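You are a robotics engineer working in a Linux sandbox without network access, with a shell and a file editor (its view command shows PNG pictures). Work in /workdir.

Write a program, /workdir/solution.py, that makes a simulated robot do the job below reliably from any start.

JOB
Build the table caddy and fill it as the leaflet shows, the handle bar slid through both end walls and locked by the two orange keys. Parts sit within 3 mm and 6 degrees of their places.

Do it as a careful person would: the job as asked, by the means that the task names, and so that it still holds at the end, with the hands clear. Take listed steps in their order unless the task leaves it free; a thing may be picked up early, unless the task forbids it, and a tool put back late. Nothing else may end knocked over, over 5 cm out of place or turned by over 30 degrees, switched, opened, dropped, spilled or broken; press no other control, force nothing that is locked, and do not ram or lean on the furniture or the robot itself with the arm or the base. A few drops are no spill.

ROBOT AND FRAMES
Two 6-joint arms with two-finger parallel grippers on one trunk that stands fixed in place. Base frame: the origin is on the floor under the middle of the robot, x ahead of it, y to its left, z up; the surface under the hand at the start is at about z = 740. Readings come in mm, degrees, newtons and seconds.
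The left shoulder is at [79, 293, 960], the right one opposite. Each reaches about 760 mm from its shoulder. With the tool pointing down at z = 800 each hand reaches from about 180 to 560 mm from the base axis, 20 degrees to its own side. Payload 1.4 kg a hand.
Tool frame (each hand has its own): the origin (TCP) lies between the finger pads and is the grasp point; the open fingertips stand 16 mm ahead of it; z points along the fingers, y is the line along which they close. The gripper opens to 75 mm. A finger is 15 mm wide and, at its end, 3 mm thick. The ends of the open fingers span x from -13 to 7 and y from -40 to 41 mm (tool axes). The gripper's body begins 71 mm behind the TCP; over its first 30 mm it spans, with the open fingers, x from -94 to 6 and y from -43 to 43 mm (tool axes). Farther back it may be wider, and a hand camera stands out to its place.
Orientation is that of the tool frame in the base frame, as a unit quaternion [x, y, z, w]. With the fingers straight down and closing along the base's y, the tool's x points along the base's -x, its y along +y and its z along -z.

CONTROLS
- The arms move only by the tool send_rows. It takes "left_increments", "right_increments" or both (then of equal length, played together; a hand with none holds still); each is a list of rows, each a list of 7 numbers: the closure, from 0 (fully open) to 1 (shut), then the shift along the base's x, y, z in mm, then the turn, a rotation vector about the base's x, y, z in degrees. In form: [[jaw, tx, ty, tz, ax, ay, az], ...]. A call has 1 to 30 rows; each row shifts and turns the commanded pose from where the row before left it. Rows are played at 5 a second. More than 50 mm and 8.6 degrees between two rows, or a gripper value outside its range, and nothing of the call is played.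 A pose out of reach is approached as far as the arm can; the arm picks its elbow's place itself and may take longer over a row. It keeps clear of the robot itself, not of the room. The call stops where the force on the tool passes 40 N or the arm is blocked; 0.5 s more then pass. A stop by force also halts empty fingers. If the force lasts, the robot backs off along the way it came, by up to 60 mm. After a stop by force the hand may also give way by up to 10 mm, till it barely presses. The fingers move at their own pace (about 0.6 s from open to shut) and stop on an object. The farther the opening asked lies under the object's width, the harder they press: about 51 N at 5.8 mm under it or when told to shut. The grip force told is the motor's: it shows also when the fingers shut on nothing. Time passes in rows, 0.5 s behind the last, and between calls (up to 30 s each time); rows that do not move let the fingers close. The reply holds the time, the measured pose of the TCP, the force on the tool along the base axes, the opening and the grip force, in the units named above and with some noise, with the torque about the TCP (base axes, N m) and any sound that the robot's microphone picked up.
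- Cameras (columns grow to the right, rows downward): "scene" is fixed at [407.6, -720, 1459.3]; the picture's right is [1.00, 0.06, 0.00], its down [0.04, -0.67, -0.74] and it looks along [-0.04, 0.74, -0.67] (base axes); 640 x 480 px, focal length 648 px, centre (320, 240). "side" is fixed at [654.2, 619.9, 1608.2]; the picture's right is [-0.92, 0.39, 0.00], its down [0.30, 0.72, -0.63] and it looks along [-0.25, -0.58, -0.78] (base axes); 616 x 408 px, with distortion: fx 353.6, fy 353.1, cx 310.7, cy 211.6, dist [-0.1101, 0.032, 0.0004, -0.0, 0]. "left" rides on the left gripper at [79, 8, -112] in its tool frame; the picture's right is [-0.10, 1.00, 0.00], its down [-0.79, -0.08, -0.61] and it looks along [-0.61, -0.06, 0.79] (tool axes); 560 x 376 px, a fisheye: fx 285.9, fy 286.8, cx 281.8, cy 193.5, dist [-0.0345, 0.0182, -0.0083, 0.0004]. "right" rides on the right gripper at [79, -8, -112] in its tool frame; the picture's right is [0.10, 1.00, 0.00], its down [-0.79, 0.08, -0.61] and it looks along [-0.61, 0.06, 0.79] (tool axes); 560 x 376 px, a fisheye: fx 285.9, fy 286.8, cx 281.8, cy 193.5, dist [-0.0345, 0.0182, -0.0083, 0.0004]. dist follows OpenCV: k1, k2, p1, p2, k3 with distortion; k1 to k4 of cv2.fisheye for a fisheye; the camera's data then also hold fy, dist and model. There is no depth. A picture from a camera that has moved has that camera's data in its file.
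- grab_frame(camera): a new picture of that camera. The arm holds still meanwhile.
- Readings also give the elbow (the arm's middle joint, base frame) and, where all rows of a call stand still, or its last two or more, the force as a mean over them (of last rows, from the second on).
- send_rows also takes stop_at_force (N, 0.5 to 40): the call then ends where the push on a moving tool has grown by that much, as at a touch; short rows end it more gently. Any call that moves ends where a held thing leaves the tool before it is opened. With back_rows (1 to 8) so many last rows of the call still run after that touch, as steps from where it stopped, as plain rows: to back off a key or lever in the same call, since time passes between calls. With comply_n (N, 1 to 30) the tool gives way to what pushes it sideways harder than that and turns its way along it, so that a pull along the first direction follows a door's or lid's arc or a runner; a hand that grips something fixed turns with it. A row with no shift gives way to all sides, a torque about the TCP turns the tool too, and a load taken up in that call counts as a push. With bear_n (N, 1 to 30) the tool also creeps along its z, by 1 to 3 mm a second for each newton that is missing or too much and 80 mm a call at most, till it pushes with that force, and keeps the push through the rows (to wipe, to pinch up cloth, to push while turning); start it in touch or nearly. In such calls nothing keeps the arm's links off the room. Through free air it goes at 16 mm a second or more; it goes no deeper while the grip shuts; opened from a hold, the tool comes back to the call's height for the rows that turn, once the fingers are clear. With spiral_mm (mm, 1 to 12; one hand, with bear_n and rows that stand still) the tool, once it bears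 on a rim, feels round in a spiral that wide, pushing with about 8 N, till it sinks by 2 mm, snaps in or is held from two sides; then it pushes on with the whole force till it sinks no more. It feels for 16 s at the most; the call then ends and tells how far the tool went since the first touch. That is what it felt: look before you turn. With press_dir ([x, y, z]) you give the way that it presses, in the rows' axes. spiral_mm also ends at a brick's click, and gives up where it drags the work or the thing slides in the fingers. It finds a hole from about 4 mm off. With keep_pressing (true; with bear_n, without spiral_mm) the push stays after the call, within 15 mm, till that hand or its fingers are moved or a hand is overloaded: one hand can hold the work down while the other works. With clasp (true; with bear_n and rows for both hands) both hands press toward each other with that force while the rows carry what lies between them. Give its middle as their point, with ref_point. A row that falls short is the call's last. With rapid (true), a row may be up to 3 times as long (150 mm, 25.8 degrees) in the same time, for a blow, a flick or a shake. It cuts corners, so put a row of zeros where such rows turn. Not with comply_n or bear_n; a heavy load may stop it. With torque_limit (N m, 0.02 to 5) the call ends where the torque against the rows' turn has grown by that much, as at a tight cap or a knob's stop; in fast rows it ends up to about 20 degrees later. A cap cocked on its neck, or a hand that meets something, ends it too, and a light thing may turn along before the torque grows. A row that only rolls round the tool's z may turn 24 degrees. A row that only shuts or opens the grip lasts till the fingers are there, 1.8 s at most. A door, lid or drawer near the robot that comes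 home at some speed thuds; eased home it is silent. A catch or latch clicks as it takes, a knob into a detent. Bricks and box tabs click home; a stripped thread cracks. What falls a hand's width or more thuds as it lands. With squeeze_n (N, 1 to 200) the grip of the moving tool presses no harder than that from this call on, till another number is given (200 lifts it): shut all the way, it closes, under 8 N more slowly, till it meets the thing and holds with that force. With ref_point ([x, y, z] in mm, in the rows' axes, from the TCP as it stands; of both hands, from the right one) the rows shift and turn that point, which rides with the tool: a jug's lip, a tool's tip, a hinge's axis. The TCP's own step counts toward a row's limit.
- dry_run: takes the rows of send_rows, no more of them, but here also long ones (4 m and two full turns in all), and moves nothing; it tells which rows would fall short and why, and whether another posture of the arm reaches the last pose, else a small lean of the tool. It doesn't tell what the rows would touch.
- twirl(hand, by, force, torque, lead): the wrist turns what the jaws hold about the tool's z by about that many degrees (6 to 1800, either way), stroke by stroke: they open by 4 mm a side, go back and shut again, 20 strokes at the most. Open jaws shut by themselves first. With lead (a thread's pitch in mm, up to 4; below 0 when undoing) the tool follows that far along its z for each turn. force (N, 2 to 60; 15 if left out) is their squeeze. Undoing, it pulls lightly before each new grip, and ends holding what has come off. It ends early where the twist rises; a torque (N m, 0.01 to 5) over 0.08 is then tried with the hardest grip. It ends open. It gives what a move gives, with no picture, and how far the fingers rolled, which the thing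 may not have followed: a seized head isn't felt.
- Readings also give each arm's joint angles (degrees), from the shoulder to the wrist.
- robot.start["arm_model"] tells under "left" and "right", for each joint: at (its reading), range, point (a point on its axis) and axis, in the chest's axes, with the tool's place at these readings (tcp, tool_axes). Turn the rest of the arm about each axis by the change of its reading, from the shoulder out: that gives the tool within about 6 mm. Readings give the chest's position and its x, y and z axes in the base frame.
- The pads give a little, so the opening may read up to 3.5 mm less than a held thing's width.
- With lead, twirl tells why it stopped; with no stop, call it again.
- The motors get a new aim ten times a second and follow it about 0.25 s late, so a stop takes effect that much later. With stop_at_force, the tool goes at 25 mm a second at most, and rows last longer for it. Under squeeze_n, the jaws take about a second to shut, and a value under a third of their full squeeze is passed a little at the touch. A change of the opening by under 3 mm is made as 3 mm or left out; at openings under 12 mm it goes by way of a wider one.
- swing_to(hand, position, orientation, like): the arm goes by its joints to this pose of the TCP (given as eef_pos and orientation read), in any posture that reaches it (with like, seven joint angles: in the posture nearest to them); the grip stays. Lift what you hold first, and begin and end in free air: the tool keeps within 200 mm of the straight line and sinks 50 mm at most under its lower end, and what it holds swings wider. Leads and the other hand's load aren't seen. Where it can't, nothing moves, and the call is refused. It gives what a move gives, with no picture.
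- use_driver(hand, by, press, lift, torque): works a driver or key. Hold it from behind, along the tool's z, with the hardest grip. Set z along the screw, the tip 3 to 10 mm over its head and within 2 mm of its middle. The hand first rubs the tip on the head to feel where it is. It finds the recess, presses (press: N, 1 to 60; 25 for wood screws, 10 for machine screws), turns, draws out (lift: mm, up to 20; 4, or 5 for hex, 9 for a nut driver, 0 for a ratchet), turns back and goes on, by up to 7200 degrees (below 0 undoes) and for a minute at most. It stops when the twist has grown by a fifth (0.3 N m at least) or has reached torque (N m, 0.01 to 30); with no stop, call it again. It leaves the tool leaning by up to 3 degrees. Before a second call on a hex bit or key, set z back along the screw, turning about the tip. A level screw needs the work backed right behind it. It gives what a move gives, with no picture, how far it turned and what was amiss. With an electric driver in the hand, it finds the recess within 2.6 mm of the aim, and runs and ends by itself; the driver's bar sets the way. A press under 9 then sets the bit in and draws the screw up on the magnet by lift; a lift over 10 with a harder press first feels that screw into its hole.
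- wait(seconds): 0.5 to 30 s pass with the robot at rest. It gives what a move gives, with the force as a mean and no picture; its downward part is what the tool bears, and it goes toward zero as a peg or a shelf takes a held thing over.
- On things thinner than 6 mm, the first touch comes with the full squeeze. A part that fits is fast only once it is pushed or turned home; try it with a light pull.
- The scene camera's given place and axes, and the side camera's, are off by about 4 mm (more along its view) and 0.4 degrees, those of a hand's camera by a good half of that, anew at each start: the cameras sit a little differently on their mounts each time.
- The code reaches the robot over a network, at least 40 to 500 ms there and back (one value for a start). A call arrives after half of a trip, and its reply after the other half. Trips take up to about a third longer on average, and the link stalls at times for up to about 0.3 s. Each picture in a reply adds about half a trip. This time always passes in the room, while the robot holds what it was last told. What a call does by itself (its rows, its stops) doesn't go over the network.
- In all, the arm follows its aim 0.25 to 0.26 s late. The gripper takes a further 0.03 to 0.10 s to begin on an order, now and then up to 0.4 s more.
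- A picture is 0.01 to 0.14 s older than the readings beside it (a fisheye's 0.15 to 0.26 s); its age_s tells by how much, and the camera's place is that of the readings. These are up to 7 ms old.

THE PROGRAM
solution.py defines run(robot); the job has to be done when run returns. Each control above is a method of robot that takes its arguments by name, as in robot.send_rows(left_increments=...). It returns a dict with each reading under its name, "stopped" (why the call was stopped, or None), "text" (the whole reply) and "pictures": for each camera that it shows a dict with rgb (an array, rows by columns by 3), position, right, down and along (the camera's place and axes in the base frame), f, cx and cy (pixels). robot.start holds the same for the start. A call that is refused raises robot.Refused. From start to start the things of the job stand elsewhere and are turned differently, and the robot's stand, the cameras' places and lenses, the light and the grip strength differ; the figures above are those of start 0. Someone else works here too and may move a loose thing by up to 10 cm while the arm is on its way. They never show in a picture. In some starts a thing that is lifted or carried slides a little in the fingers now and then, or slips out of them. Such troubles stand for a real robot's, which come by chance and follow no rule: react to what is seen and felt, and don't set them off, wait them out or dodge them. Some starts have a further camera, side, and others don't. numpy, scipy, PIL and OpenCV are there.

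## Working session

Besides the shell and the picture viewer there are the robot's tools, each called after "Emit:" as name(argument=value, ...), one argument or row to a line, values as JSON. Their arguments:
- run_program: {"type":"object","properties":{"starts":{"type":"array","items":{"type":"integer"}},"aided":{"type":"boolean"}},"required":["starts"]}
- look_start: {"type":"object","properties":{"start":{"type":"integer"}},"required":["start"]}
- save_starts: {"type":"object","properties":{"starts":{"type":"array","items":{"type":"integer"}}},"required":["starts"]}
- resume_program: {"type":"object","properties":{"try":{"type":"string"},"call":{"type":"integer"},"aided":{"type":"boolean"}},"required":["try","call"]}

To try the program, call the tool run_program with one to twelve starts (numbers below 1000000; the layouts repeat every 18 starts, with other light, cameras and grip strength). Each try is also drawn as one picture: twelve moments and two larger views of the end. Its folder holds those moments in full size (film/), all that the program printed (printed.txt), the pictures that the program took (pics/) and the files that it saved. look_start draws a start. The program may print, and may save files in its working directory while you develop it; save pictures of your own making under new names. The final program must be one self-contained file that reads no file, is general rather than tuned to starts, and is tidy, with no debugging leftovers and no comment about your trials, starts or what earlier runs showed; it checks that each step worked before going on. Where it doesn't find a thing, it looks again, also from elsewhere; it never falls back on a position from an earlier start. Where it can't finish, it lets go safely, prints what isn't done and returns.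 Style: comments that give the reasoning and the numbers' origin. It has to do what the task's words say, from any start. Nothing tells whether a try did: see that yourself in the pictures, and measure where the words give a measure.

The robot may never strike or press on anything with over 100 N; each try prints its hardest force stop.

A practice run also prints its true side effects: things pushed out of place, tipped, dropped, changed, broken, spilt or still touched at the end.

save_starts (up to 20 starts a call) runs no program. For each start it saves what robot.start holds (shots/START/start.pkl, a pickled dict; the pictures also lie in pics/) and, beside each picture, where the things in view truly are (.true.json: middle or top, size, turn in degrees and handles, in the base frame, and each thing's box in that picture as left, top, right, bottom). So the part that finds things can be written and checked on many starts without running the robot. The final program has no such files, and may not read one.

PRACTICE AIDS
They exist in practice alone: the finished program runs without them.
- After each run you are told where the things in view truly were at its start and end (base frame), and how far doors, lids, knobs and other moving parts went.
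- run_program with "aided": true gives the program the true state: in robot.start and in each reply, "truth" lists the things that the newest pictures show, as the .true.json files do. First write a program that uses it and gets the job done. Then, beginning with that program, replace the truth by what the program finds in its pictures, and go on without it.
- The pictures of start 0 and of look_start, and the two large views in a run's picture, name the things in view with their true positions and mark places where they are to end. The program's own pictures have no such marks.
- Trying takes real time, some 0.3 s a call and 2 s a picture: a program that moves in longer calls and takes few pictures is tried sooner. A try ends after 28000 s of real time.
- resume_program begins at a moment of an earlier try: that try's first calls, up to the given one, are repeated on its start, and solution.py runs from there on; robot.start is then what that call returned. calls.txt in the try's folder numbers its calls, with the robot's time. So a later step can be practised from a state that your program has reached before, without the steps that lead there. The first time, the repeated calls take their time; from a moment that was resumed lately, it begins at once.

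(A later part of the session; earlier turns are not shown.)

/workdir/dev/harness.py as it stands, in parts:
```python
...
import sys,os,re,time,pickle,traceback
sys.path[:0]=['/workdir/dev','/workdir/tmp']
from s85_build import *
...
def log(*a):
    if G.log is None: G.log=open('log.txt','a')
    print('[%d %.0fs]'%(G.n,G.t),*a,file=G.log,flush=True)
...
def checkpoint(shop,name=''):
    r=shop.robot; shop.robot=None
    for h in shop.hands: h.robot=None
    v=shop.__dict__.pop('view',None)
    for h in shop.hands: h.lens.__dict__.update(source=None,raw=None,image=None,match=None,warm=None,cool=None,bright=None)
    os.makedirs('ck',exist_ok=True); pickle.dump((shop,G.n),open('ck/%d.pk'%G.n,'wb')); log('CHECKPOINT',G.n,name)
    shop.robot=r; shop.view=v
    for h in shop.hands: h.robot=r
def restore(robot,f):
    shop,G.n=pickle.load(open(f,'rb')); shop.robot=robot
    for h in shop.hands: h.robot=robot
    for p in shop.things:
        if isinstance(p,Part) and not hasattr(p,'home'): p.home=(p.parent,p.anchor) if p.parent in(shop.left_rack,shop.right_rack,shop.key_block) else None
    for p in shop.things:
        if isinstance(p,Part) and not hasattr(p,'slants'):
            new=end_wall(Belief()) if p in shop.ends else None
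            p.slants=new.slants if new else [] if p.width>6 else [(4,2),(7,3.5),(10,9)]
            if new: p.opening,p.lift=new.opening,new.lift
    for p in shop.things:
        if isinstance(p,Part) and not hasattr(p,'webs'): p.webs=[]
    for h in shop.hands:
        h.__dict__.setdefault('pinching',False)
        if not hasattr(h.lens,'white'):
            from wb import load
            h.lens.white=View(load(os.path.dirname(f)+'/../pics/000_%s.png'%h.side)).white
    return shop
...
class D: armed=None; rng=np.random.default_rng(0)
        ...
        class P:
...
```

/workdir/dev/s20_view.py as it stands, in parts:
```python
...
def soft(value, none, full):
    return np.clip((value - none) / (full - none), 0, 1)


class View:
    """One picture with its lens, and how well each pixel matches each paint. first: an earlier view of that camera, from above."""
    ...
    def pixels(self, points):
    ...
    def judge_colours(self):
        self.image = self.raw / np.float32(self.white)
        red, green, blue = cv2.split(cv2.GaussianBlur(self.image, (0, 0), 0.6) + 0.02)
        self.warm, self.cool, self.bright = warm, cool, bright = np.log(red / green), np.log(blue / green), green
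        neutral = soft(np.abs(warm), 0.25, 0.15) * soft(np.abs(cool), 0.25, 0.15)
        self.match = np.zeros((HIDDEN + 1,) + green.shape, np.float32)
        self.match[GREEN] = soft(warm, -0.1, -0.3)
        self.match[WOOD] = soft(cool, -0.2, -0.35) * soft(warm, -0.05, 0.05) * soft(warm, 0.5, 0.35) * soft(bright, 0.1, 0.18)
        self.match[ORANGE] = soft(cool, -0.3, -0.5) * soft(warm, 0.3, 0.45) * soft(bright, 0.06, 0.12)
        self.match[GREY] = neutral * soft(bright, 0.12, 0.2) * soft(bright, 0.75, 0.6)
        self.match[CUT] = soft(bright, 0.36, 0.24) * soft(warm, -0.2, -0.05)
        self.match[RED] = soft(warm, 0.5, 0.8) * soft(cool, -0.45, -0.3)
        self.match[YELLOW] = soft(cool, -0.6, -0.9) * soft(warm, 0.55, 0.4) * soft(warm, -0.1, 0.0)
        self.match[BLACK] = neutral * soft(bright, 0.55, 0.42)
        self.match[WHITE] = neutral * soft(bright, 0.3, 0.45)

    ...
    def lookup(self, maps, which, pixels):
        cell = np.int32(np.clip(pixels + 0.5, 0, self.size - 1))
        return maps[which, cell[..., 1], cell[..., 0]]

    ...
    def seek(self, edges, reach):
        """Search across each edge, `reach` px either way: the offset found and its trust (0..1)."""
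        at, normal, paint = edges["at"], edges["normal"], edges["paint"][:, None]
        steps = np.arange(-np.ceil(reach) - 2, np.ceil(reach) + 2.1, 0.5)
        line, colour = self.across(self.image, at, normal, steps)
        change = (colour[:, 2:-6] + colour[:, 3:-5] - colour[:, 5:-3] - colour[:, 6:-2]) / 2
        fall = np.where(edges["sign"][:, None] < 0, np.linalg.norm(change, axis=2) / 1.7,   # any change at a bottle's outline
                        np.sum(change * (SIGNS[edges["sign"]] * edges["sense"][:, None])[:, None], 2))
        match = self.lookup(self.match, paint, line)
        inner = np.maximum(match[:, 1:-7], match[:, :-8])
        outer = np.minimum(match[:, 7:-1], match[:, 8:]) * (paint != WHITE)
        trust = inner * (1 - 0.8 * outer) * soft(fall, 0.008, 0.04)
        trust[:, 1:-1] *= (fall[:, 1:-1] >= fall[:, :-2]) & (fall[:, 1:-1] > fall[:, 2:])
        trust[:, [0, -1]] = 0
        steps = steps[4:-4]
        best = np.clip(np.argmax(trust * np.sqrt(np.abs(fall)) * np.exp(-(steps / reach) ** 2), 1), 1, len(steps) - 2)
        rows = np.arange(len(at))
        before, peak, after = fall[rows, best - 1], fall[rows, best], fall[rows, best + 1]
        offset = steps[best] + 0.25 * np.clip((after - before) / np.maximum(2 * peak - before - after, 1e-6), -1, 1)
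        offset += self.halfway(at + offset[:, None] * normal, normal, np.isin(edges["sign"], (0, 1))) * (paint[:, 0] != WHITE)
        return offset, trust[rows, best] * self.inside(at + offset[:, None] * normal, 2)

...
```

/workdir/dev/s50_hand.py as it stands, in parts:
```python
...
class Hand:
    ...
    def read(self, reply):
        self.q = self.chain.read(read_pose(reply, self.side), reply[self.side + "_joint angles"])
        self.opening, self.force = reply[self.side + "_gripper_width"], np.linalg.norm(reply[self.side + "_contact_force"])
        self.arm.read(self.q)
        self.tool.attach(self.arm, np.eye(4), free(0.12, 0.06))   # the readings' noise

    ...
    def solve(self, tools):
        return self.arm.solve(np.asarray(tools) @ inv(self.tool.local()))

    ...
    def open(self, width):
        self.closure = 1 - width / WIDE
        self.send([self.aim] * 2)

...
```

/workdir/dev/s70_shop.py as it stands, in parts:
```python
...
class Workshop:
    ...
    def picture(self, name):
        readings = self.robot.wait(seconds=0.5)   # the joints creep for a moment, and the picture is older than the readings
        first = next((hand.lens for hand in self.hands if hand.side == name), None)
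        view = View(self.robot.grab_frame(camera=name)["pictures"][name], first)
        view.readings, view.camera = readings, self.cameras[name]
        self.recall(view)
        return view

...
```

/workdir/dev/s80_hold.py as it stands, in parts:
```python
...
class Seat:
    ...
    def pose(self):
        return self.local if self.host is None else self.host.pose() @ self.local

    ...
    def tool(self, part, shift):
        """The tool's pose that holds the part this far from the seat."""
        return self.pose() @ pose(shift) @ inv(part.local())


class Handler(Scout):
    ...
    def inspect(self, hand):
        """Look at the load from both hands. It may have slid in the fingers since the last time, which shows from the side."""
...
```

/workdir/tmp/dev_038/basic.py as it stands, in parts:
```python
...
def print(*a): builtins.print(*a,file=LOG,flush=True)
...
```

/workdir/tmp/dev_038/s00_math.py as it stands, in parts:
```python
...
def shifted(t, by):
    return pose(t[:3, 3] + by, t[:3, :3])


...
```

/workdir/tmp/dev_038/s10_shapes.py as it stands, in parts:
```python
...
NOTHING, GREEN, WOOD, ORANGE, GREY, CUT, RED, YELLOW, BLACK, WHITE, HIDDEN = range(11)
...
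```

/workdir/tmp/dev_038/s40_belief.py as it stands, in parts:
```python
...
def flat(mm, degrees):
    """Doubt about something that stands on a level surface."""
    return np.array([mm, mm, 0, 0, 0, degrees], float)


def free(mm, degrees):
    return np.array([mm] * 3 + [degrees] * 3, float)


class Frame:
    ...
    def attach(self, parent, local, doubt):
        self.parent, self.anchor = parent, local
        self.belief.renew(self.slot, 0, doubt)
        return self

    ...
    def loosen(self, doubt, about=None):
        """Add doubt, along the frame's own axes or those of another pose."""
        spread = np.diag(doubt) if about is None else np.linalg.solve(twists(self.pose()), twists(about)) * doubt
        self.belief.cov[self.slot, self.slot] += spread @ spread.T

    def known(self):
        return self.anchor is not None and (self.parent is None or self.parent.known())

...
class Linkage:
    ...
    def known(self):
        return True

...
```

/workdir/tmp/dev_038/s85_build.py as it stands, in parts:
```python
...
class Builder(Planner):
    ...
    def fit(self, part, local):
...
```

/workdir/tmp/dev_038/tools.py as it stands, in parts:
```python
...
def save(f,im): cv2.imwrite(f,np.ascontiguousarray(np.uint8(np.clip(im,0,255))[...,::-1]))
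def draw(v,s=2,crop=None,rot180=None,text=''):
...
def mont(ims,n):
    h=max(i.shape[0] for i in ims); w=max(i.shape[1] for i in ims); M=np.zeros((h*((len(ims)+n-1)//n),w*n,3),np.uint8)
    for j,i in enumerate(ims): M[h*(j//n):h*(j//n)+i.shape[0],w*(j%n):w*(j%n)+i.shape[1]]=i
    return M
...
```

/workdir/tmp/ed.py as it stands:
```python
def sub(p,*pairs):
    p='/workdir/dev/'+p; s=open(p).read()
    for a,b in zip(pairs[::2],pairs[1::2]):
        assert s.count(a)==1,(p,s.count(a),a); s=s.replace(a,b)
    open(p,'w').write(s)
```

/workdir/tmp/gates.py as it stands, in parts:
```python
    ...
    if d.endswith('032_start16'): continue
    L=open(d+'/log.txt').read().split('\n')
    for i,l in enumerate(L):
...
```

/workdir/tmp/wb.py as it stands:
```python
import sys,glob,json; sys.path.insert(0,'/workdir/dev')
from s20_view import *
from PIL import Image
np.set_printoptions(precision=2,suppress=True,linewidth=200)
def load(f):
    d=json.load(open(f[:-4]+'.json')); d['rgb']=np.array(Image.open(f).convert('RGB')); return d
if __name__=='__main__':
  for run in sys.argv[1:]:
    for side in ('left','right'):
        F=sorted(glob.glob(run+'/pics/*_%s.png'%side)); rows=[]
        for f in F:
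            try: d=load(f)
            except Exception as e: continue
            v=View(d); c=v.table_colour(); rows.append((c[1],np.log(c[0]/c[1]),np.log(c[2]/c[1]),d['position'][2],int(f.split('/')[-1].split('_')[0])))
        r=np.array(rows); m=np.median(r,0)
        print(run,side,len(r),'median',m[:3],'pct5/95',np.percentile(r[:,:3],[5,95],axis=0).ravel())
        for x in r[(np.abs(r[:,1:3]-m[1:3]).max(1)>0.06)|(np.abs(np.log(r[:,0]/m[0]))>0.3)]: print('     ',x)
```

View /workdir/tmp/m.png

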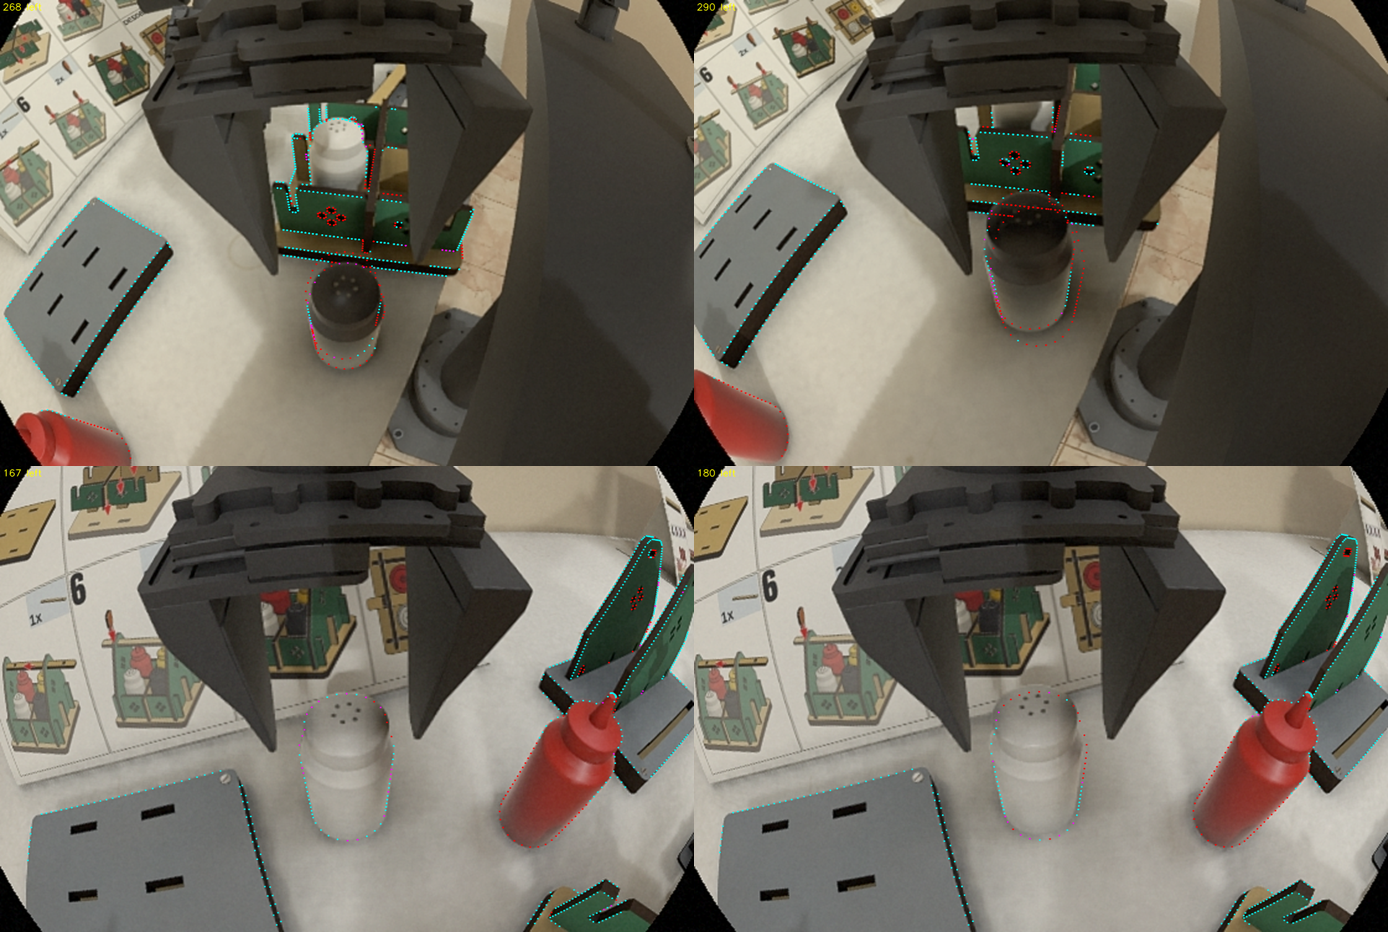

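```bash
cd /workdir; export OMP_NUM_THREADS=1; sed -n '/^class Frame/,/^class Belief/p' dev/s40_belief.py; sed -n '/^class Chain/,$p' dev/s30_chain.py | grep -n "def \|\"\"\"" ; sed -n '/def bottle_scores/,/^def [a-z_]*(/p' dev/s25_find.py
```

```text
class Frame:
    """A pose relative to a parent frame (or to the room), with six uncertain numbers of its own."""

    def __init__(self, belief, name="", shape=None):
        self.belief, self.name, self.shape = belief, name, shape
        self.slot = belief.extend(np.zeros(6), EXACT)
        self.parent, self.anchor = None, None

    def attach(self, parent, local, doubt):
        self.parent, self.anchor = parent, local
        self.belief.renew(self.slot, 0, doubt)
        return self

    def spot(self, place, doubt, camera, height):
        """Put the frame where a camera sees it stand: if that camera is off, so is the frame, along the rays that meet `height`."""
        belief, slopes, point = self.belief, camera.slopes(), np.r_[place[:2, 3], height]
        self.attach(None, place, doubt)
        ray, moves = point - camera.pose()[:3, 3], slopes[:3] + np.cross(slopes[3:].T, point).T
        follows = np.zeros((6, len(belief.x)))
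        follows[:2], follows[5] = (place[:3, :3].T @ (moves - np.outer(ray / ray[2], moves[2])))[:2], np.degrees(slopes[5]) * (doubt[5] > 0)
        belief.cov[self.slot] += follows @ belief.cov
        belief.cov[:, self.slot] += belief.cov @ follows.T

    def loosen(self, doubt, about=None):
        """Add doubt, along the frame's own axes or those of another pose."""
        spread = np.diag(doubt) if about is None else np.linalg.solve(twists(self.pose()), twists(about)) * doubt
        self.belief.cov[self.slot, self.slot] += spread @ spread.T

    def known(self):
        return self.anchor is not None and (self.parent is None or self.parent.known())

    def local(self):
        return self.anchor @ nudge(self.belief.x[self.slot])

    def pose(self):
        return self.local() if self.parent is None else self.parent.pose() @ self.local()

    def slopes(self):
        """The frame's twist for each number of the belief."""
        slopes = np.zeros((6, len(self.belief.x))) if self.parent is None else self.parent.slopes()
        slopes[:, self.slot] += twists(self.pose())
        return slopes

    def doubt(self, other=None):
        """Sigmas of the pose along its own axes, relative to another frame."""
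        slopes = np.linalg.solve(twists(self.pose()), self.slopes() - (0 if other is None else other.slopes()))
        return np.sqrt(np.maximum(np.diag(slopes @ self.belief.cov @ slopes.T), 0))


class Belief:
2:    """An arm as a turning plane with three pitch joints, a side joint and a roll; solved in closed form.
5:    elbow's bend; the wrist's bend; the lean out of the plane; the roll about the tool's z."""
7:    def __init__(self, model, chest):
21:    def read(self, tool, angles):
22:        """The angles that best fit both the pose reading (good to 0.1 mm and 0.1 degrees) and the joints' readings."""
28:    def margin(self, q):
29:        """Degrees that each joint has left to its nearer limit."""
32:    def place(self, q):
33:        """Tool poses, and a point and the axis of each joint, for one or many sets of angles."""
51:    def solve(self, tool):
52:        """Angles for one or many tool poses. Past full reach the elbow's bend comes out negative."""
69:    def twists(self, q):
70:        """Columns: how the hand moves for one degree of each joint."""
74:    def loads(self, q):
75:        """Torque (N m) of the arm's own weight on each joint; the masses (kg) are estimates."""
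83:def read_pose(reply, side):
def bottle_scores(views, shape, places, hiding):
    """How much each pose looks like this bottle's: edges along its outline and its paint within, over all views."""
    (radius, low), (_, high) = shape.profiles[0][1:3]
    cap = shape.profiles[1][1]
    # (radius, height, angle from the side that faces the camera, whether the edge runs upright)
    marks = np.array([(radius, z, side * 90, 1) for z in np.linspace(10, high - 4, 6) for side in (1, -1)]
                     + [(radius, low, angle, 0) for angle in (-60, -35, -12, 12, 35, 60)]
                     + [(*cap, angle, 0) for angle in (-160, -125, -50, 0, 50, 125, 160)]
                     + [(*shape.profiles[1][0], angle, 0) for angle in (-45, 0, 45)])
    core = put_all(places, [(0, 0, 14), (0, 0, 55), (0, 0, cap[1] - 3), (11, 0, 35), (-11, 0, 35), (0, 11, 35), (0, -11, 35)])
    feet, axes, angles = places[:, None, :3, 3], places[:, None, :3, 2], np.radians(marks[:, 2:3])
    total, weight = np.zeros((2, len(places)))
    for view in views:
        toward = view.pose[:3, 3] - (feet + 40 * axes)[:, 0]
        sideways = unit(np.cross(axes, toward[:, None]))
        front = np.cross(sideways, axes) * np.sign(np.sum(axes * toward[:, None], 2, keepdims=True))   # seen from its foot, the far rim is the outline
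        outward = np.cos(angles) * front + np.sin(angles) * sideways
        edge, seen = view.edge_evidence(feet + marks[:, :1] * outward + marks[:, 1:2] * axes,
                                        np.where(marks[:, 3:] > 0, axes, np.cross(axes, outward)))
        at = view.pixels(core)
        paint = np.sum(view.lookup(view.match, shape.paint, at) * view.sees(at), 1) / np.maximum(view.sees(at).sum(1), 1)
        share = seen.mean(1) * np.minimum(1, 1.5 * view.focal[0] / np.linalg.norm(toward, axis=1))
        share *= view.cast(hiding, unit(-toward))[0] > np.linalg.norm(toward, axis=1)
        total += share * paint ** 2 * (np.sum(edge * seen, 1) / np.maximum(seen.sum(1), 1) + 0.25 * (shape.paint != WHITE))
        weight += share
    return total / (weight + 0.5)


def bottle_guesses(views, shape, allowed, hiding, count):
```

```bash
cd /workdir; export OMP_NUM_THREADS=1; cat > tmp/pp.py <<'EOF'
"""bottle fits in the pictures before each grasp, for variants of seek()"""
import sys,glob,json,pickle,copy,inspect,textwrap; sys.path[:0]=['/workdir/dev','/workdir/tmp']
from harness import *
import s20_view
from wb import load
src=textwrap.dedent(inspect.getsource(View.seek))
def variant(*pairs):
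    s=src
    for a,b in zip(pairs[::2],pairs[1::2]): assert a in s; s=s.replace(a,b)
    d=dict(vars(s20_view)); exec(s,d); return d['seek']
OUT='outer = np.minimum(match[:, 7:-1], match[:, 8:]) * (paint != WHITE)'
V=dict(now=View.seek,
  off=variant('(paint != WHITE)\n','(paint != WHITE) * (paint != BLACK)\n'),
  rel=variant(OUT,OUT+'\n    light = colour[..., 1] + 0.02\n    outer *= np.where(paint == BLACK, soft(light[:, 7:-1] / light[:, 1:-7], 1.3, 1.1), 1)'))
def cases(run):
    L=open(run+'/log.txt').read().split('\n'); calls=open(run+'/calls.txt').read().split('\n')
    pics=sorted(glob.glob(run+'/pics/*.json'),key=lambda f:int(f.split('/')[-1].split('_')[0]))
    grabs=[int(c.split()[0]) for c in calls if 'grab_frame' in c]
    pics=[p for p in pics if not p.split('/')[-1].startswith('000')]
    assert len(pics)==len(grabs),(len(pics),len(grabs))
    return L,dict(zip(grabs,pics))
if __name__=='__main__':
  res={k:[] for k in V}
  for run in sys.argv[1:]:
    try: L,P=cases(run)
    except AssertionError as e: print(run,'skip',e); continue
    ck=[int(l.split()[3]) for l in L if 'CHECKPOINT' in l and 'salt' in l][0]
    on=False; first={s:View(load(run+'/pics/000_%s.png'%s)) for s in('left','right')}
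    for l in L:
        if 'CHECKPOINT %d'%ck in l: on=True
        if on and ' shut ' in l: break
        if not(on and ' look ' in l): continue
        n=int(l[1:].split()[0]); side={'l':'left','r':'right'}[l.split()[3]]
        f=[P[k] for k in (n,n-1,n-2) if k in P and side in P[k]][0]; pic=load(f[:-5]+'.png'); v0=View(pic,first[side]); row=[]
        for k,fn in V.items():
            View.seek=fn; got=[]
            for rep in range(4):
                w,_=pickle.load(open(run+'/ck/%d.pk'%ck,'rb')); h=w.hands[side=='right']; p=w.bottles[1]
                h.q=h.chain.solve(v0.told@inv(h.camera.anchor)); h.arm.read(h.q); h.tool.attach(h.arm,np.eye(4),free(.15,.08)); h.opening=54
                p0=p.pose(); p.attach(None,shifted(p0,np.r_[np.random.default_rng(rep).normal(0,2,2),0]),flat(2.5,0))
                v=copy.copy(v0); v.shown={}; v.camera=h.camera; v.pose=h.camera.pose()
                sup=w.belief.fit(v,v.camera,[t for t in w.things if t.known()],w.occluders)
                got.append([sup.get(p,np.nan),*(p.pose()-p0)[:2,3]])
            g=np.array(got); row.append('%s %.2f %s sd %.1f'%(k,g[:,0].mean(),np.round(g[:,1:].mean(0),1),np.linalg.norm(g[:,1:].std(0)))); res[k].append([g[:,0].mean(),np.linalg.norm(g[:,1:].mean(0)),np.linalg.norm(g[:,1:].std(0))])
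        print(run[-10:],n,' | '.join(row),flush=True)
  for k in V: print(k,np.nanmean(res[k],0))
EOF
(python tmp/pp.py runs/046_* runs/045_start42 > tmp/o1.txt &  python tmp/pp.py runs/045_start4[589] runs/038_* > tmp/o2.txt; wait); cat tmp/o1.txt tmp/o2.txt
```

```text
46_start40 187 now 0.47 [ 0.3 -0.4] sd 0.7 | off 0.47 [ 0.3 -0.4] sd 0.7 | rel 0.47 [ 0.3 -0.4] sd 0.7
46_start40 190 now 0.38 [ 0.3 -0.3] sd 0.7 | off 0.38 [ 0.3 -0.3] sd 0.7 | rel 0.38 [ 0.3 -0.3] sd 0.7
46_start46 212 now 0.24 [ 1.6 -1.4] sd 3.5 | off 0.42 [ 3.2 -5.6] sd 0.7 | rel 0.33 [ 2.8 -3.9] sd 3.5
46_start46 218 now 0.32 [ 0.6 -1.5] sd 0.7 | off 0.48 [ 0.4 -1. ] sd 0.6 | rel 0.34 [ 1.3 -2.1] sd 2.4
46_start52 268 now 0.22 [ 1.1 -2.4] sd 4.6 | off 0.32 [ 1.1 -3.1] sd 4.0 | rel 0.29 [ 1.2 -2.3] sd 4.5
46_start52 274 now 0.32 [ 1.2 -2. ] sd 2.9 | off 0.36 [ 0.9 -1.5] sd 3.6 | rel 0.34 [ 0.9 -1.1] sd 4.2
46_start52 284 now 0.28 [ 1.3 -2. ] sd 2.5 | off 0.42 [ 1.5 -6. ] sd 2.9 | rel 0.32 [ 1.7 -3.7] sd 3.0
46_start52 290 now 0.34 [ 0.3 -2.3] sd 0.4 | off 0.45 [-0.  -1.4] sd 0.6 | rel 0.38 [ 0.3 -2.3] sd 0.4
46_start52 300 now 0.26 [ 1.4 -1.2] sd 2.9 | off 0.29 [ 3.1 -4.4] sd 3.8 | rel 0.30 [ 3.1 -4.3] sd 3.8
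46_start52 306 now 0.31 [ 1.2 -2.9] sd 2.1 | off 0.35 [ 0.2 -1.7] sd 0.4 | rel 0.32 [ 1.1 -2.8] sd 2.2
46_start53 202 now 0.36 [ 1.3 -0.5] sd 0.8 | off 0.36 [ 1.3 -0.5] sd 0.8 | rel 0.36 [ 1.3 -0.5] sd 0.8
46_start53 205 now 0.37 [ 1.5 -0.2] sd 0.8 | off 0.37 [ 1.5 -0.2] sd 0.8 | rel 0.37 [ 1.5 -0.2] sd 0.8
45_start42 242 now 0.49 [0.4 0.9] sd 0.5 | off 0.49 [0.4 0.9] sd 0.5 | rel 0.49 [0.4 0.9] sd 0.5
45_start42 245 now 0.36 [0.4 1. ] sd 0.5 | off 0.36 [0.4 1. ] sd 0.5 | rel 0.36 [0.4 1. ] sd 0.5
now [0.34 1.74 1.68]
off [0.39 2.38 1.47]
rel [0.36 2.29 1.99]
45_start45 231 now 0.49 [ 0.2 -0. ] sd 0.3 | off 0.49 [ 0.2 -0. ] sd 0.3 | rel 0.49 [ 0.2 -0. ] sd 0.3
45_start45 235 now 0.44 [ 0.2 -0.1] sd 0.3 | off 0.44 [ 0.2 -0.1] sd 0.3 | rel 0.44 [ 0.2 -0.1] sd 0.3
45_start48 234 now 0.22 [ 1.4 -1.2] sd 2.9 | off 0.35 [1.1 5.5] sd 3.9 | rel 0.29 [0.8 3.4] sd 2.7
45_start48 241 now 0.14 [ 1.4 -1.2] sd 2.9 | off 0.33 [0.6 0.5] sd 0.8 | rel 0.27 [0.5 0.4] sd 0.8
45_start49 227 now 0.41 [ 1.4 -0.2] sd 0.5 | off 0.40 [ 1.4 -0.2] sd 0.5 | rel 0.41 [ 1.4 -0.2] sd 0.5
45_start49 232 now 0.23 [ 1.4 -1.2] sd 2.9 | off 0.27 [ 1.4 -1.2] sd 2.9 | rel 0.24 [ 1.4 -1. ] sd 2.9
38_start24 231 now 0.39 [0.6 1.2] sd 0.5 | off 0.39 [0.6 1.2] sd 0.5 | rel 0.39 [0.6 1.2] sd 0.5
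38_start24 237 now 0.20 [ 1.4 -1.2] sd 2.9 | off 0.20 [ 1.4 -1.2] sd 2.9 | rel 0.20 [ 1.4 -1.2] sd 2.9
38_start31 346 now 0.00 [ 1.4 -1.2] sd 2.9 | off 0.03 [ 1.4 -1.2] sd 2.9 | rel 0.01 [ 1.4 -1.2] sd 2.9
38_start31 350 now 0.02 [ 1.4 -1.2] sd 2.9 | off 0.02 [ 1.4 -1.2] sd 2.9 | rel 0.02 [ 1.4 -1.2] sd 2.9
38_start31 355 now 0.04 [ 1.4 -1.2] sd 2.9 | off 0.02 [ 1.4 -1.2] sd 2.9 | rel 0.02 [ 1.4 -1.2] sd 2.9
38_start35 221 now 0.39 [0.9 0.2] sd 0.6 | off 0.39 [0.9 0.2] sd 0.6 | rel 0.39 [0.9 0.2] sd 0.6
38_start35 224 now 0.40 [1.1 0.4] sd 0.6 | off 0.40 [1.1 0.4] sd 0.6 | rel 0.40 [1.1 0.4] sd 0.6
38_start39 212 now 0.41 [0.6 0.1] sd 0.6 | off 0.41 [0.6 0.1] sd 0.6 | rel 0.41 [0.6 0.1] sd 0.6
38_start39 215 now 0.34 [ 0.8 -0.1] sd 0.6 | off 0.34 [ 0.8 -0.1] sd 0.6 | rel 0.34 [ 0.8 -0.1] sd 0.6
now [0.27 1.29 1.64]
off [0.3  1.48 1.56]
rel [0.29 1.32 1.49]
```

```bash
cd /workdir; export OMP_NUM_THREADS=1; cat > tmp/pp2.py <<'EOF'
from pp import *
ims=[]
for run,n in (('046_start52',268),('046_start52',290),('045_start48',234),('045_start48',241),('045_start49',232),('038_start24',237),('046_start53',205),('046_start46',212)):
    run='runs/'+run; L,P=cases(run); ck=[int(l.split()[3]) for l in L if 'CHECKPOINT' in l and 'salt' in l][0]
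    f=[P[k] for k in (n,n-1,n-2) if k in P and 'scene' not in P[k]][0]; side='left' if 'left' in f else 'right'
    v=View(load(f[:-5]+'.png'),View(load(run+'/pics/000_%s.png'%side))); View.seek=V['off']
    w,_=pickle.load(open(run+'/ck/%d.pk'%ck,'rb')); h=w.hands[side=='right']; p=w.bottles[1]
    h.q=h.chain.solve(v.told@inv(h.camera.anchor)); h.arm.read(h.q); h.tool.attach(h.arm,np.eye(4),free(.15,.08)); h.opening=54
    p.loosen(flat(1.5,0)); v.camera=h.camera; v.pose=h.camera.pose()
    sup=w.belief.fit(v,v.camera,[t for t in w.things if t.known()],w.occluders)
    c=v.size-1-v.pixels(put(p.pose(),40*Z))
    ims.append(TL.draw(v,3,crop=(c[0]-60,c[1]-80,c[0]+60,c[1]+80),text='%s %d %.2f'%(run[-7:],n,sup.get(p,-1))))
TL.save('tmp/m.png',TL.mont(ims,4))
EOF
cd /workdir && python tmp/pp2.py
```

```text
(no output)
```

View /workdir/tmp/m.png

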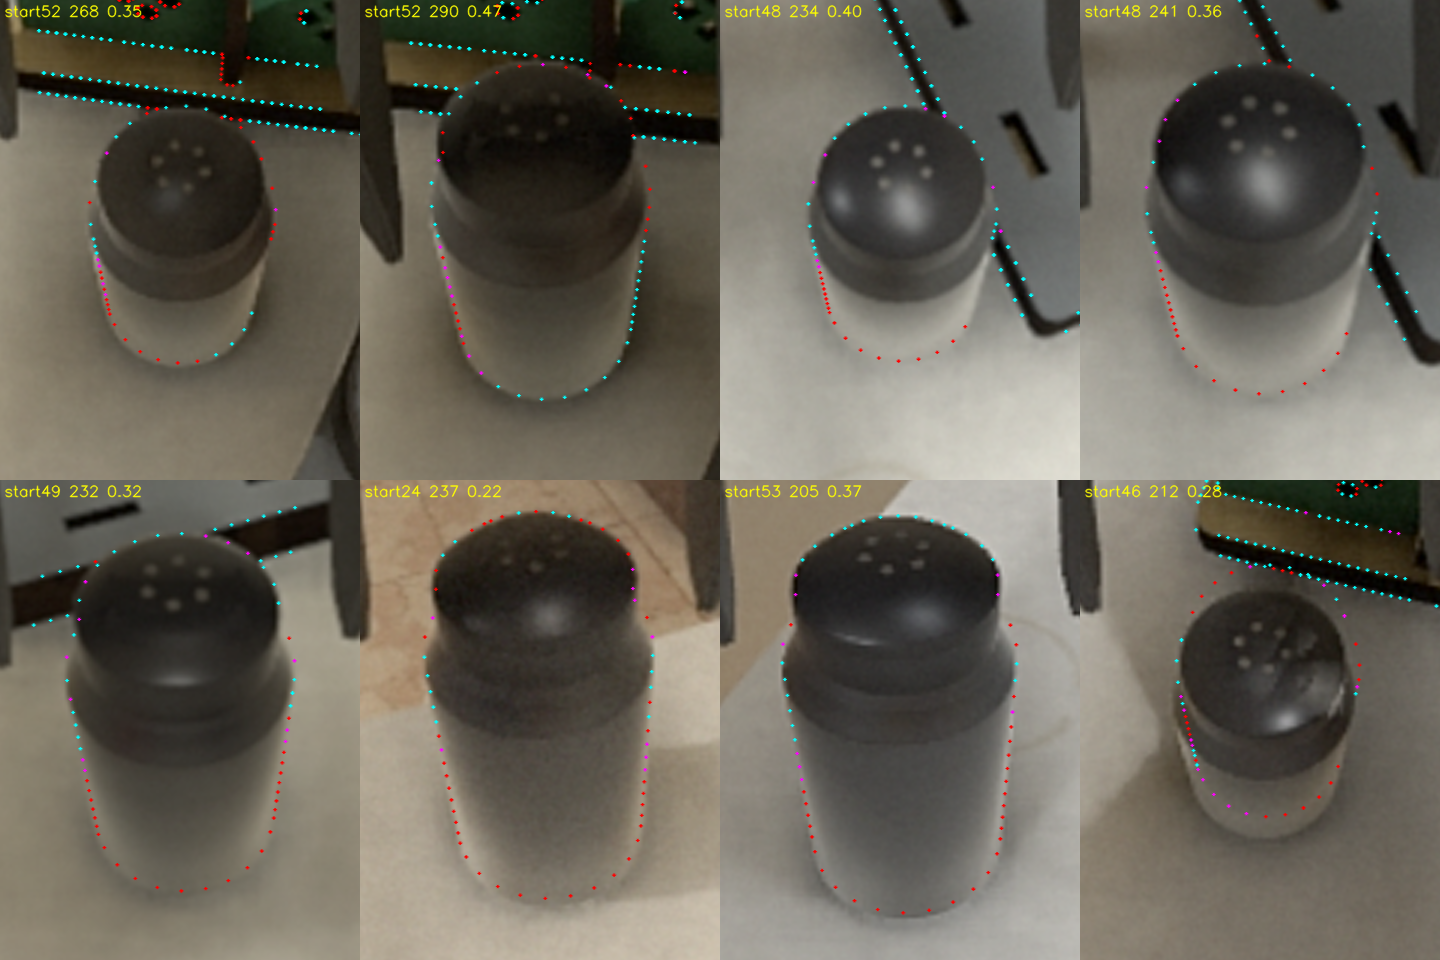

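```bash
cd /workdir; export OMP_NUM_THREADS=1; cat > tmp/pp3.py <<'EOF'
from pp import *
import pp
J=View.judge_colours
def jc(lo,a,b,wide):
    def f(self):
        J(self); warm,cool,bright=self.warm,self.cool,self.bright
        around=np.clip(cv2.blur(cv2.dilate(cv2.blur(bright,(5,5)),np.ones((21,21))),(15,15)),lo,0.76)
        neutral=soft(np.abs(warm),.25+wide,.15+wide)*soft(np.abs(cool),.25+1.5*wide,.15+1.5*wide)
        self.match[BLACK]=neutral*soft(bright/around,a,b)
    return f
IN='inner = np.maximum(match[:, 1:-7], match[:, :-8])'
len_=lambda k:variant(IN,IN+'\n    inner = np.maximum(inner, %s * (paint == BLACK) * self.lookup(self.match, WHITE, line)[:, 1:-7])'%k)
S=View.seek
VV=dict(now=(J,S),ad=(jc(.45,.72,.55,0),S),adw=(jc(.45,.72,.55,.1),S),adw5=(jc(.45,.72,.55,.1),len_(.5)),adw8=(jc(.45,.78,.62,.1),len_(.8)))
res={k:[] for k in VV}
for run in sys.argv[1:]:
    L,P=cases(run)
    ck=[int(l.split()[3]) for l in L if 'CHECKPOINT' in l and 'salt' in l][0]
    on=False; first={s:View(load(run+'/pics/000_%s.png'%s)) for s in('left','right')}
    for l in L:
        if 'CHECKPOINT %d'%ck in l: on=True
        if on and ' shut ' in l: break
        if not(on and ' look ' in l): continue
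        n=int(l[1:].split()[0]); side={'l':'left','r':'right'}[l.split()[3]]
        f=[P[k] for k in (n,n-1,n-2) if k in P and side in P[k]][0]; pic=load(f[:-5]+'.png'); row=[]
        for k,(View.judge_colours,View.seek) in VV.items():
            got=[]; v0=View(pic,first[side])
            for rep in range(4):
                w,_=pickle.load(open(run+'/ck/%d.pk'%ck,'rb')); h=w.hands[side=='right']; p=w.bottles[1]
                h.q=h.chain.solve(v0.told@inv(h.camera.anchor)); h.arm.read(h.q); h.tool.attach(h.arm,np.eye(4),free(.15,.08)); h.opening=54
                p0=p.pose(); p.attach(None,shifted(p0,np.r_[2*np.cos(rep*np.pi/2+.5),2*np.sin(rep*np.pi/2+.5),0]),flat(2.5,0))
                v=copy.copy(v0); v.shown={}; v.camera=h.camera; v.pose=h.camera.pose()
                sup=w.belief.fit(v,v.camera,[t for t in w.things if t.known()],w.occluders)
                got.append([sup.get(p,np.nan),*(p.pose()-p0)[:2,3]])
            g=np.array(got); e=np.sqrt(np.mean(np.sum(g[:,1:]**2,1))); row.append('%.2f %.1f'%(g[:,0].mean(),e)); res[k].append([g[:,0].mean(),e,np.mean(g[:,0]<.3)])
        print(run[-10:],n,' | '.join(row),flush=True)
for k in VV: print(k,np.nanmean(res[k],0))
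EOF
(python tmp/pp3.py runs/046_* runs/045_start42 > tmp/o1.txt &  python tmp/pp3.py runs/045_start4[589] runs/038_start{24,35,39} > tmp/o2.txt; wait); cat tmp/o1.txt tmp/o2.txt
```

```text
46_start40 187 0.47 0.5 | 0.48 0.5 | 0.47 0.5 | 0.77 0.5 | 0.77 0.5
46_start40 190 0.38 0.5 | 0.38 0.5 | 0.38 0.5 | 0.72 0.5 | 0.76 0.5
46_start46 212 0.23 3.6 | 0.32 1.0 | 0.40 0.9 | 0.58 0.8 | 0.53 0.8
46_start46 218 0.31 1.3 | 0.24 2.0 | 0.40 1.4 | 0.35 1.1 | 0.33 1.6
46_start52 268 0.21 3.9 | 0.33 2.0 | 0.40 1.9 | 0.69 1.3 | 0.72 1.3
46_start52 274 0.37 4.5 | 0.14 2.0 | 0.27 2.0 | 0.52 1.3 | 0.45 1.3
46_start52 284 0.30 1.8 | 0.41 1.8 | 0.52 1.7 | 0.73 1.5 | 0.73 1.5
46_start52 290 0.33 2.2 | 0.17 2.0 | 0.31 2.2 | 0.40 1.7 | 0.43 1.7
46_start52 300 0.25 2.0 | 0.32 1.9 | 0.42 1.9 | 0.70 1.5 | 0.65 1.5
46_start52 306 0.31 2.3 | 0.09 2.0 | 0.27 2.0 | 0.51 1.5 | 0.27 1.9
46_start53 202 0.36 1.1 | 0.35 1.1 | 0.35 1.1 | 0.72 0.9 | 0.74 0.9
46_start53 205 0.37 1.3 | 0.39 1.0 | 0.39 1.0 | 0.69 0.8 | 0.71 0.8
45_start42 242 0.49 1.2 | 0.49 1.2 | 0.49 1.2 | 0.75 1.2 | 0.77 1.2
45_start42 245 0.36 1.2 | 0.36 1.2 | 0.38 1.2 | 0.64 1.1 | 0.71 1.0
now [0.34 1.94 0.21]
ad [0.32 1.43 0.29]
adw [0.39 1.39 0.18]
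adw5 [0.63 1.12 0.  ]
adw8 [0.61 1.19 0.07]
45_start45 231 0.49 0.2 | 0.49 0.2 | 0.49 0.2 | 0.81 0.2 | 0.83 0.2
45_start45 235 0.44 0.2 | 0.44 0.2 | 0.44 0.2 | 0.81 0.2 | 0.80 0.2
45_start48 234 0.24 2.0 | 0.30 1.2 | 0.31 1.2 | 0.54 1.1 | 0.54 1.1
45_start48 241 0.14 2.0 | 0.31 0.9 | 0.31 0.9 | 0.63 0.7 | 0.51 0.8
45_start49 227 0.40 1.3 | 0.34 1.2 | 0.32 1.2 | 0.52 1.0 | 0.58 1.0
45_start49 232 0.24 2.0 | 0.25 2.0 | 0.25 2.0 | 0.46 0.4 | 0.49 0.4
38_start24 231 0.40 1.5 | 0.39 1.5 | 0.40 1.4 | 0.66 1.1 | 0.70 1.0
38_start24 237 0.21 2.0 | 0.20 2.0 | 0.38 2.1 | 0.65 1.9 | 0.65 1.8
38_start35 221 0.39 0.8 | 0.39 0.8 | 0.39 0.8 | 0.66 0.5 | 0.69 0.4
38_start35 224 0.39 1.1 | 0.38 1.1 | 0.38 1.1 | 0.64 0.5 | 0.69 0.4
38_start39 212 0.41 0.7 | 0.41 0.7 | 0.41 0.7 | 0.74 0.5 | 0.73 0.5
38_start39 215 0.34 0.7 | 0.34 0.7 | 0.33 0.7 | 0.59 0.6 | 0.64 0.6
now [0.34 1.22 0.33]
ad [0.35 1.06 0.19]
adw [0.37 1.06 0.1 ]
adw5 [0.64 0.73 0.02]
adw8 [0.65 0.71 0.02]
```

```bash
cd /workdir; export OMP_NUM_THREADS=1; cp -r dev tmp/dev_046; python - <<'EOF'
import sys; sys.path.insert(0,'/workdir/tmp')
from ed import sub
sub('s20_view.py','''        self.match[BLACK] = neutral * soft(bright, 0.55, 0.42)
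''','''        # The table is dark too in the arms' shadow, so black is what is darker than its surroundings.
        around = np.clip(cv2.blur(cv2.dilate(cv2.blur(bright, (5, 5)), np.ones((21, 21))), (15, 15)), 0.45, 0.76)
        self.match[BLACK] = soft(np.abs(warm), 0.35, 0.25) * soft(np.abs(cool), 0.4, 0.3) * soft(bright / around, 0.72, 0.55)
''','''        inner = np.maximum(match[:, 1:-7], match[:, :-8])
''','''        mirror = 0.5 * (paint == BLACK) * self.lookup(self.match, WHITE, line)   # the glossy black bottle mirrors the table near its outline
        inner = np.maximum(np.maximum(match[:, 1:-7], match[:, :-8]), mirror[:, 1:-7])
''')
EOF
cat > tmp/pp4.py <<'EOF'
import sys,glob,json,pickle,copy; sys.path[:0]=['/workdir/dev','/workdir/tmp']
from harness import *
from wb import load
exec(open('/workdir/tmp/pp.py').read().split('def cases')[1].split("if __name__")[0].join(['def cases','']))
res={0:[],1:[]}
for run in sys.argv[1:]:
    L,P=cases(run)
    ck=[int(l.split()[3]) for l in L if 'CHECKPOINT' in l and 'salt' in l][0]
    on=False; first={s:View(load(run+'/pics/000_%s.png'%s)) for s in('left','right')}
    for l in L:
        if 'CHECKPOINT %d'%ck in l: on=True
        if on and ' shut ' in l: break
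        if not(on and ' look ' in l): continue
        n=int(l[1:].split()[0]); side={'l':'left','r':'right'}[l.split()[3]]
        f=[P[k] for k in (n,n-1,n-2) if k in P and side in P[k]][0]; v0=View(load(f[:-5]+'.png'),first[side]); row=[]
        for which in (0,1):
          for rep in range(6):
            w,_=pickle.load(open(run+'/ck/%d.pk'%ck,'rb')); h=w.hands[side=='right']; p=w.bottles[1]
            h.q=h.chain.solve(v0.told@inv(h.camera.anchor)); h.arm.read(h.q); h.tool.attach(h.arm,np.eye(4),free(.15,.08)); h.opening=54
            p0=p.pose(); d=(20,50)[rep%2]; p=w.bottles[which]; p.attach(None,shifted(p0,np.r_[d*np.cos(rep+.5),d*np.sin(rep+.5),0]),flat(1.5,0))
            if which==0: w.bottles[1].anchor=None
            v=copy.copy(v0); v.shown={}; v.camera=h.camera; v.pose=h.camera.pose()
            sup=w.belief.fit(v,v.camera,[t for t in w.things if t.known()],w.occluders)
            if v.shown.get(p,0)>30: res[which].append(sup[p])
for k in res: print(('salt','pepper')[k],len(res[k]),np.percentile(res[k],[50,75,90,97,100]),np.mean(np.array(res[k])>.3))
EOF
(python tmp/pp4.py runs/046_* runs/045_start42 > tmp/o1.txt &  python tmp/pp4.py runs/045_start4[589] runs/038_start{24,35,39} > tmp/o2.txt; wait); cat tmp/o1.txt tmp/o2.txt; cat tmp/fd6.py | head -40
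```

```text
salt 78 [0.13 0.21 0.27 0.3  0.33] 0.02564102564102564
pepper 78 [0.07 0.12 0.19 0.22 0.26] 0.0
salt 70 [0.16 0.23 0.31 0.35 0.4 ] 0.11428571428571428
pepper 70 [0.09 0.14 0.2  0.25 0.34] 0.014285714285714285
from fd5 import *
Workshop.note=lambda self,*a: print(*a) if VERB else 0
VERB=sys.argv[1]=='v'
for s in map(int,sys.argv[2:]):
    w,V=load(s); dx,dy=SH[s]; T=truth(s); t0=time.time()
    def ov(h,j):
        if j: raise Trouble('again')
        return V
    w.overlook=ov
    try: w.survey()
    except Trouble as e: print(e)
    o=[]
    for t,tr in [(w.left_rack,(470+dx,250+dy,-90)),(w.right_rack,(470+dx,-155+dy,-90)),(w.key_block,(385+dx,-295+dy,-90)),(w.base,np.array(T['caddy base'])[[0,1,3]]),(w.bar,(325+dx,-130+dy,-90))]+[(b,T[b.name][:2]) for b in w.bottles]:
        o.append(t.name[:4]+(' %.0f,%.0f'%tuple(t.pose()[:2,3]-tr[:2])+(' %.0fd'%wrap(yaw_of(t.pose())-tr[2],180) if len(tr)>2 else '') if t.known() else ' ???'))
    print(s,'%.0fs'%(time.time()-t0),' | '.join(o),'front',w.front-dx,flush=True)
```

```bash
cd /workdir; export OMP_NUM_THREADS=1; (python tmp/fd6.py q 0 1 2 3 > tmp/o1.txt 2>&1 & python tmp/fd6.py q 4 5 6 7 8 > tmp/o2.txt 2>&1; wait); cat tmp/o1.txt tmp/o2.txt | cut -c1-220; grep -h "guess pepper" runs/04[56]*/log.txt | head -20
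```

```text
0 11s left -7,-3 0d | righ -6,-1 0d | key  -5,-1 0d | base -7,-2 1d | hand -5,-3 0d | salt -8,-3 | pepp -8,-2 | sauc -6,-3 | must -8,-3 front 190.0
1 12s left 6,-5 -0d | righ 3,-4 -0d | key  3,-3 -0d | base 5,-3 -1d | hand 4,2 -2d | salt 4,-5 | pepp 6,-5 | sauc 4,-4 | must 6,-6 front 203.0
2 13s left 2,-3 -0d | righ 1,-2 -0d | key  0,-1 -0d | base 1,-2 -1d | hand 1,-1 -0d | salt 2,-4 | pepp 2,-3 | sauc 3,-3 | must 3,-3 front 197.0
3 12s left -1,-0 0d | righ 0,1 0d | key  1,1 0d | base -0,-0 0d | hand 1,-1 0d | salt -1,-0 | pepp -2,-1 | sauc -2,-1 | must -1,-1 front 196.5
4 12s left -7,2 -1d | righ -11,3 -1d | key  -12,4 -1d | base -9,5 -1d | hand -10,6 -1d | salt -8,5 | pepp -6,3 | sauc -6,5 | must -5,3 front 190.0
5 11s left -3,2 -0d | righ -4,3 -0d | key  -4,3 -0d | base -3,2 0d | hand -3,4 -0d | salt -3,3 | pepp -3,3 | sauc -3,4 | must -2,3 front 194.5
6 12s left -7,-2 0d | righ -3,-1 0d | key  -3,-1 0d | base -4,-1 0d | hand -4,-1 0d | salt -5,-1 | pepp -5,-1 | sauc -5,-2 | must -6,-1 front 191.0
7 11s left -2,1 -0d | righ -4,2 -0d | key  -4,2 -0d | base -2,1 -1d | hand -3,3 -0d | salt -0,2 | pepp -2,0 | sauc -3,3 | must -2,2 front 193.0
8 11s left 3,-2 0d | righ 3,-1 -0d | key  3,-1 -0d | base 3,-2 0d | hand 3,-1 0d | salt 4,-2 | pepp 4,-1 | sauc 3,-2 | must 4,-2 front 199.0
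[20 32s]    guess pepper shaker [(0.82, array([352. , 363.5])), (0.15, array([341.5, 328.5])), (0.12, array([366., 402.]))]
[212 477s]    guess pepper shaker [(0.73, array([352. , 363.5])), (0.2, array([317., 360.])), (0.18, array([369.5, 398.5]))]
[20 29s]    guess pepper shaker [(0.76, array([415., 402.])), (0.13, array([429., 437.])), (0.11, array([425.5, 367. ]))]
[261 498s]    guess pepper shaker [413.31 410.01 741.05] -177 0.57
[261 498s]    guess pepper shaker [413.01 409.87 740.74] 10 0.58
[261 498s]    guess pepper shaker [412.99 409.45 740.76] -107 0.57
[261 498s]    guess pepper shaker [415.65 407.68 740.32] 89 0.58
[261 498s]    guess pepper shaker [414.34 407.48 740.34] -10 0.59
[261 498s]    guess pepper shaker [412.92 409.37 740.53] 122 0.58
[261 498s]    guess pepper shaker [412.59 408.64 741.3 ] 157 0.59
[261 498s]    guess pepper shaker [415.24 406.93 739.69] -123 0.59
[20 27s]    guess pepper shaker [(0.69, array([429. , 293.5])), (0.21, array([572.5, 629.5])), (0.21, array([695., 626.]))]
[234 396s]    guess pepper shaker [(0.66, array([425.5, 297. ])), (0.25, array([443., 332.])), (0.17, array([408., 332.]))]
[241 404s]    guess pepper shaker [(0.59, array([425.5, 297. ])), (0.23, array([432.5, 332. ])), (0.12, array([432.5, 262. ]))]
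[20 26s]    guess pepper shaker [(0.79, array([432.5, 234. ])), (0.11, array([450., 269.])), (0.1, array([411.5, 199. ]))]
[47 96s]    guess pepper shaker [(0.56, array([432.5, 234. ])), (0.24, array([390.5, 248. ])), (0.21, array([303. , 265.5]))]
[53 104s]    guess pepper shaker [(0.57, array([436., 234.])), (0.17, array([303., 262.])), (0.11, array([303., 227.]))]
[119 246s]    guess pepper shaker [(0.53, array([425.5, 227. ])), (0.23, array([303. , 265.5])), (0.12, array([390.5, 206. ]))]
[227 424s]    guess pepper shaker [(0.68, array([432.5, 234. ])), (0.22, array([303., 234.])), (0.21, array([303., 269.]))]
[232 432s]    guess pepper shaker [(0.59, array([432.5, 234. ])), (0.24, array([303. , 265.5])), (0.15, array([467.5, 220. ]))]
```

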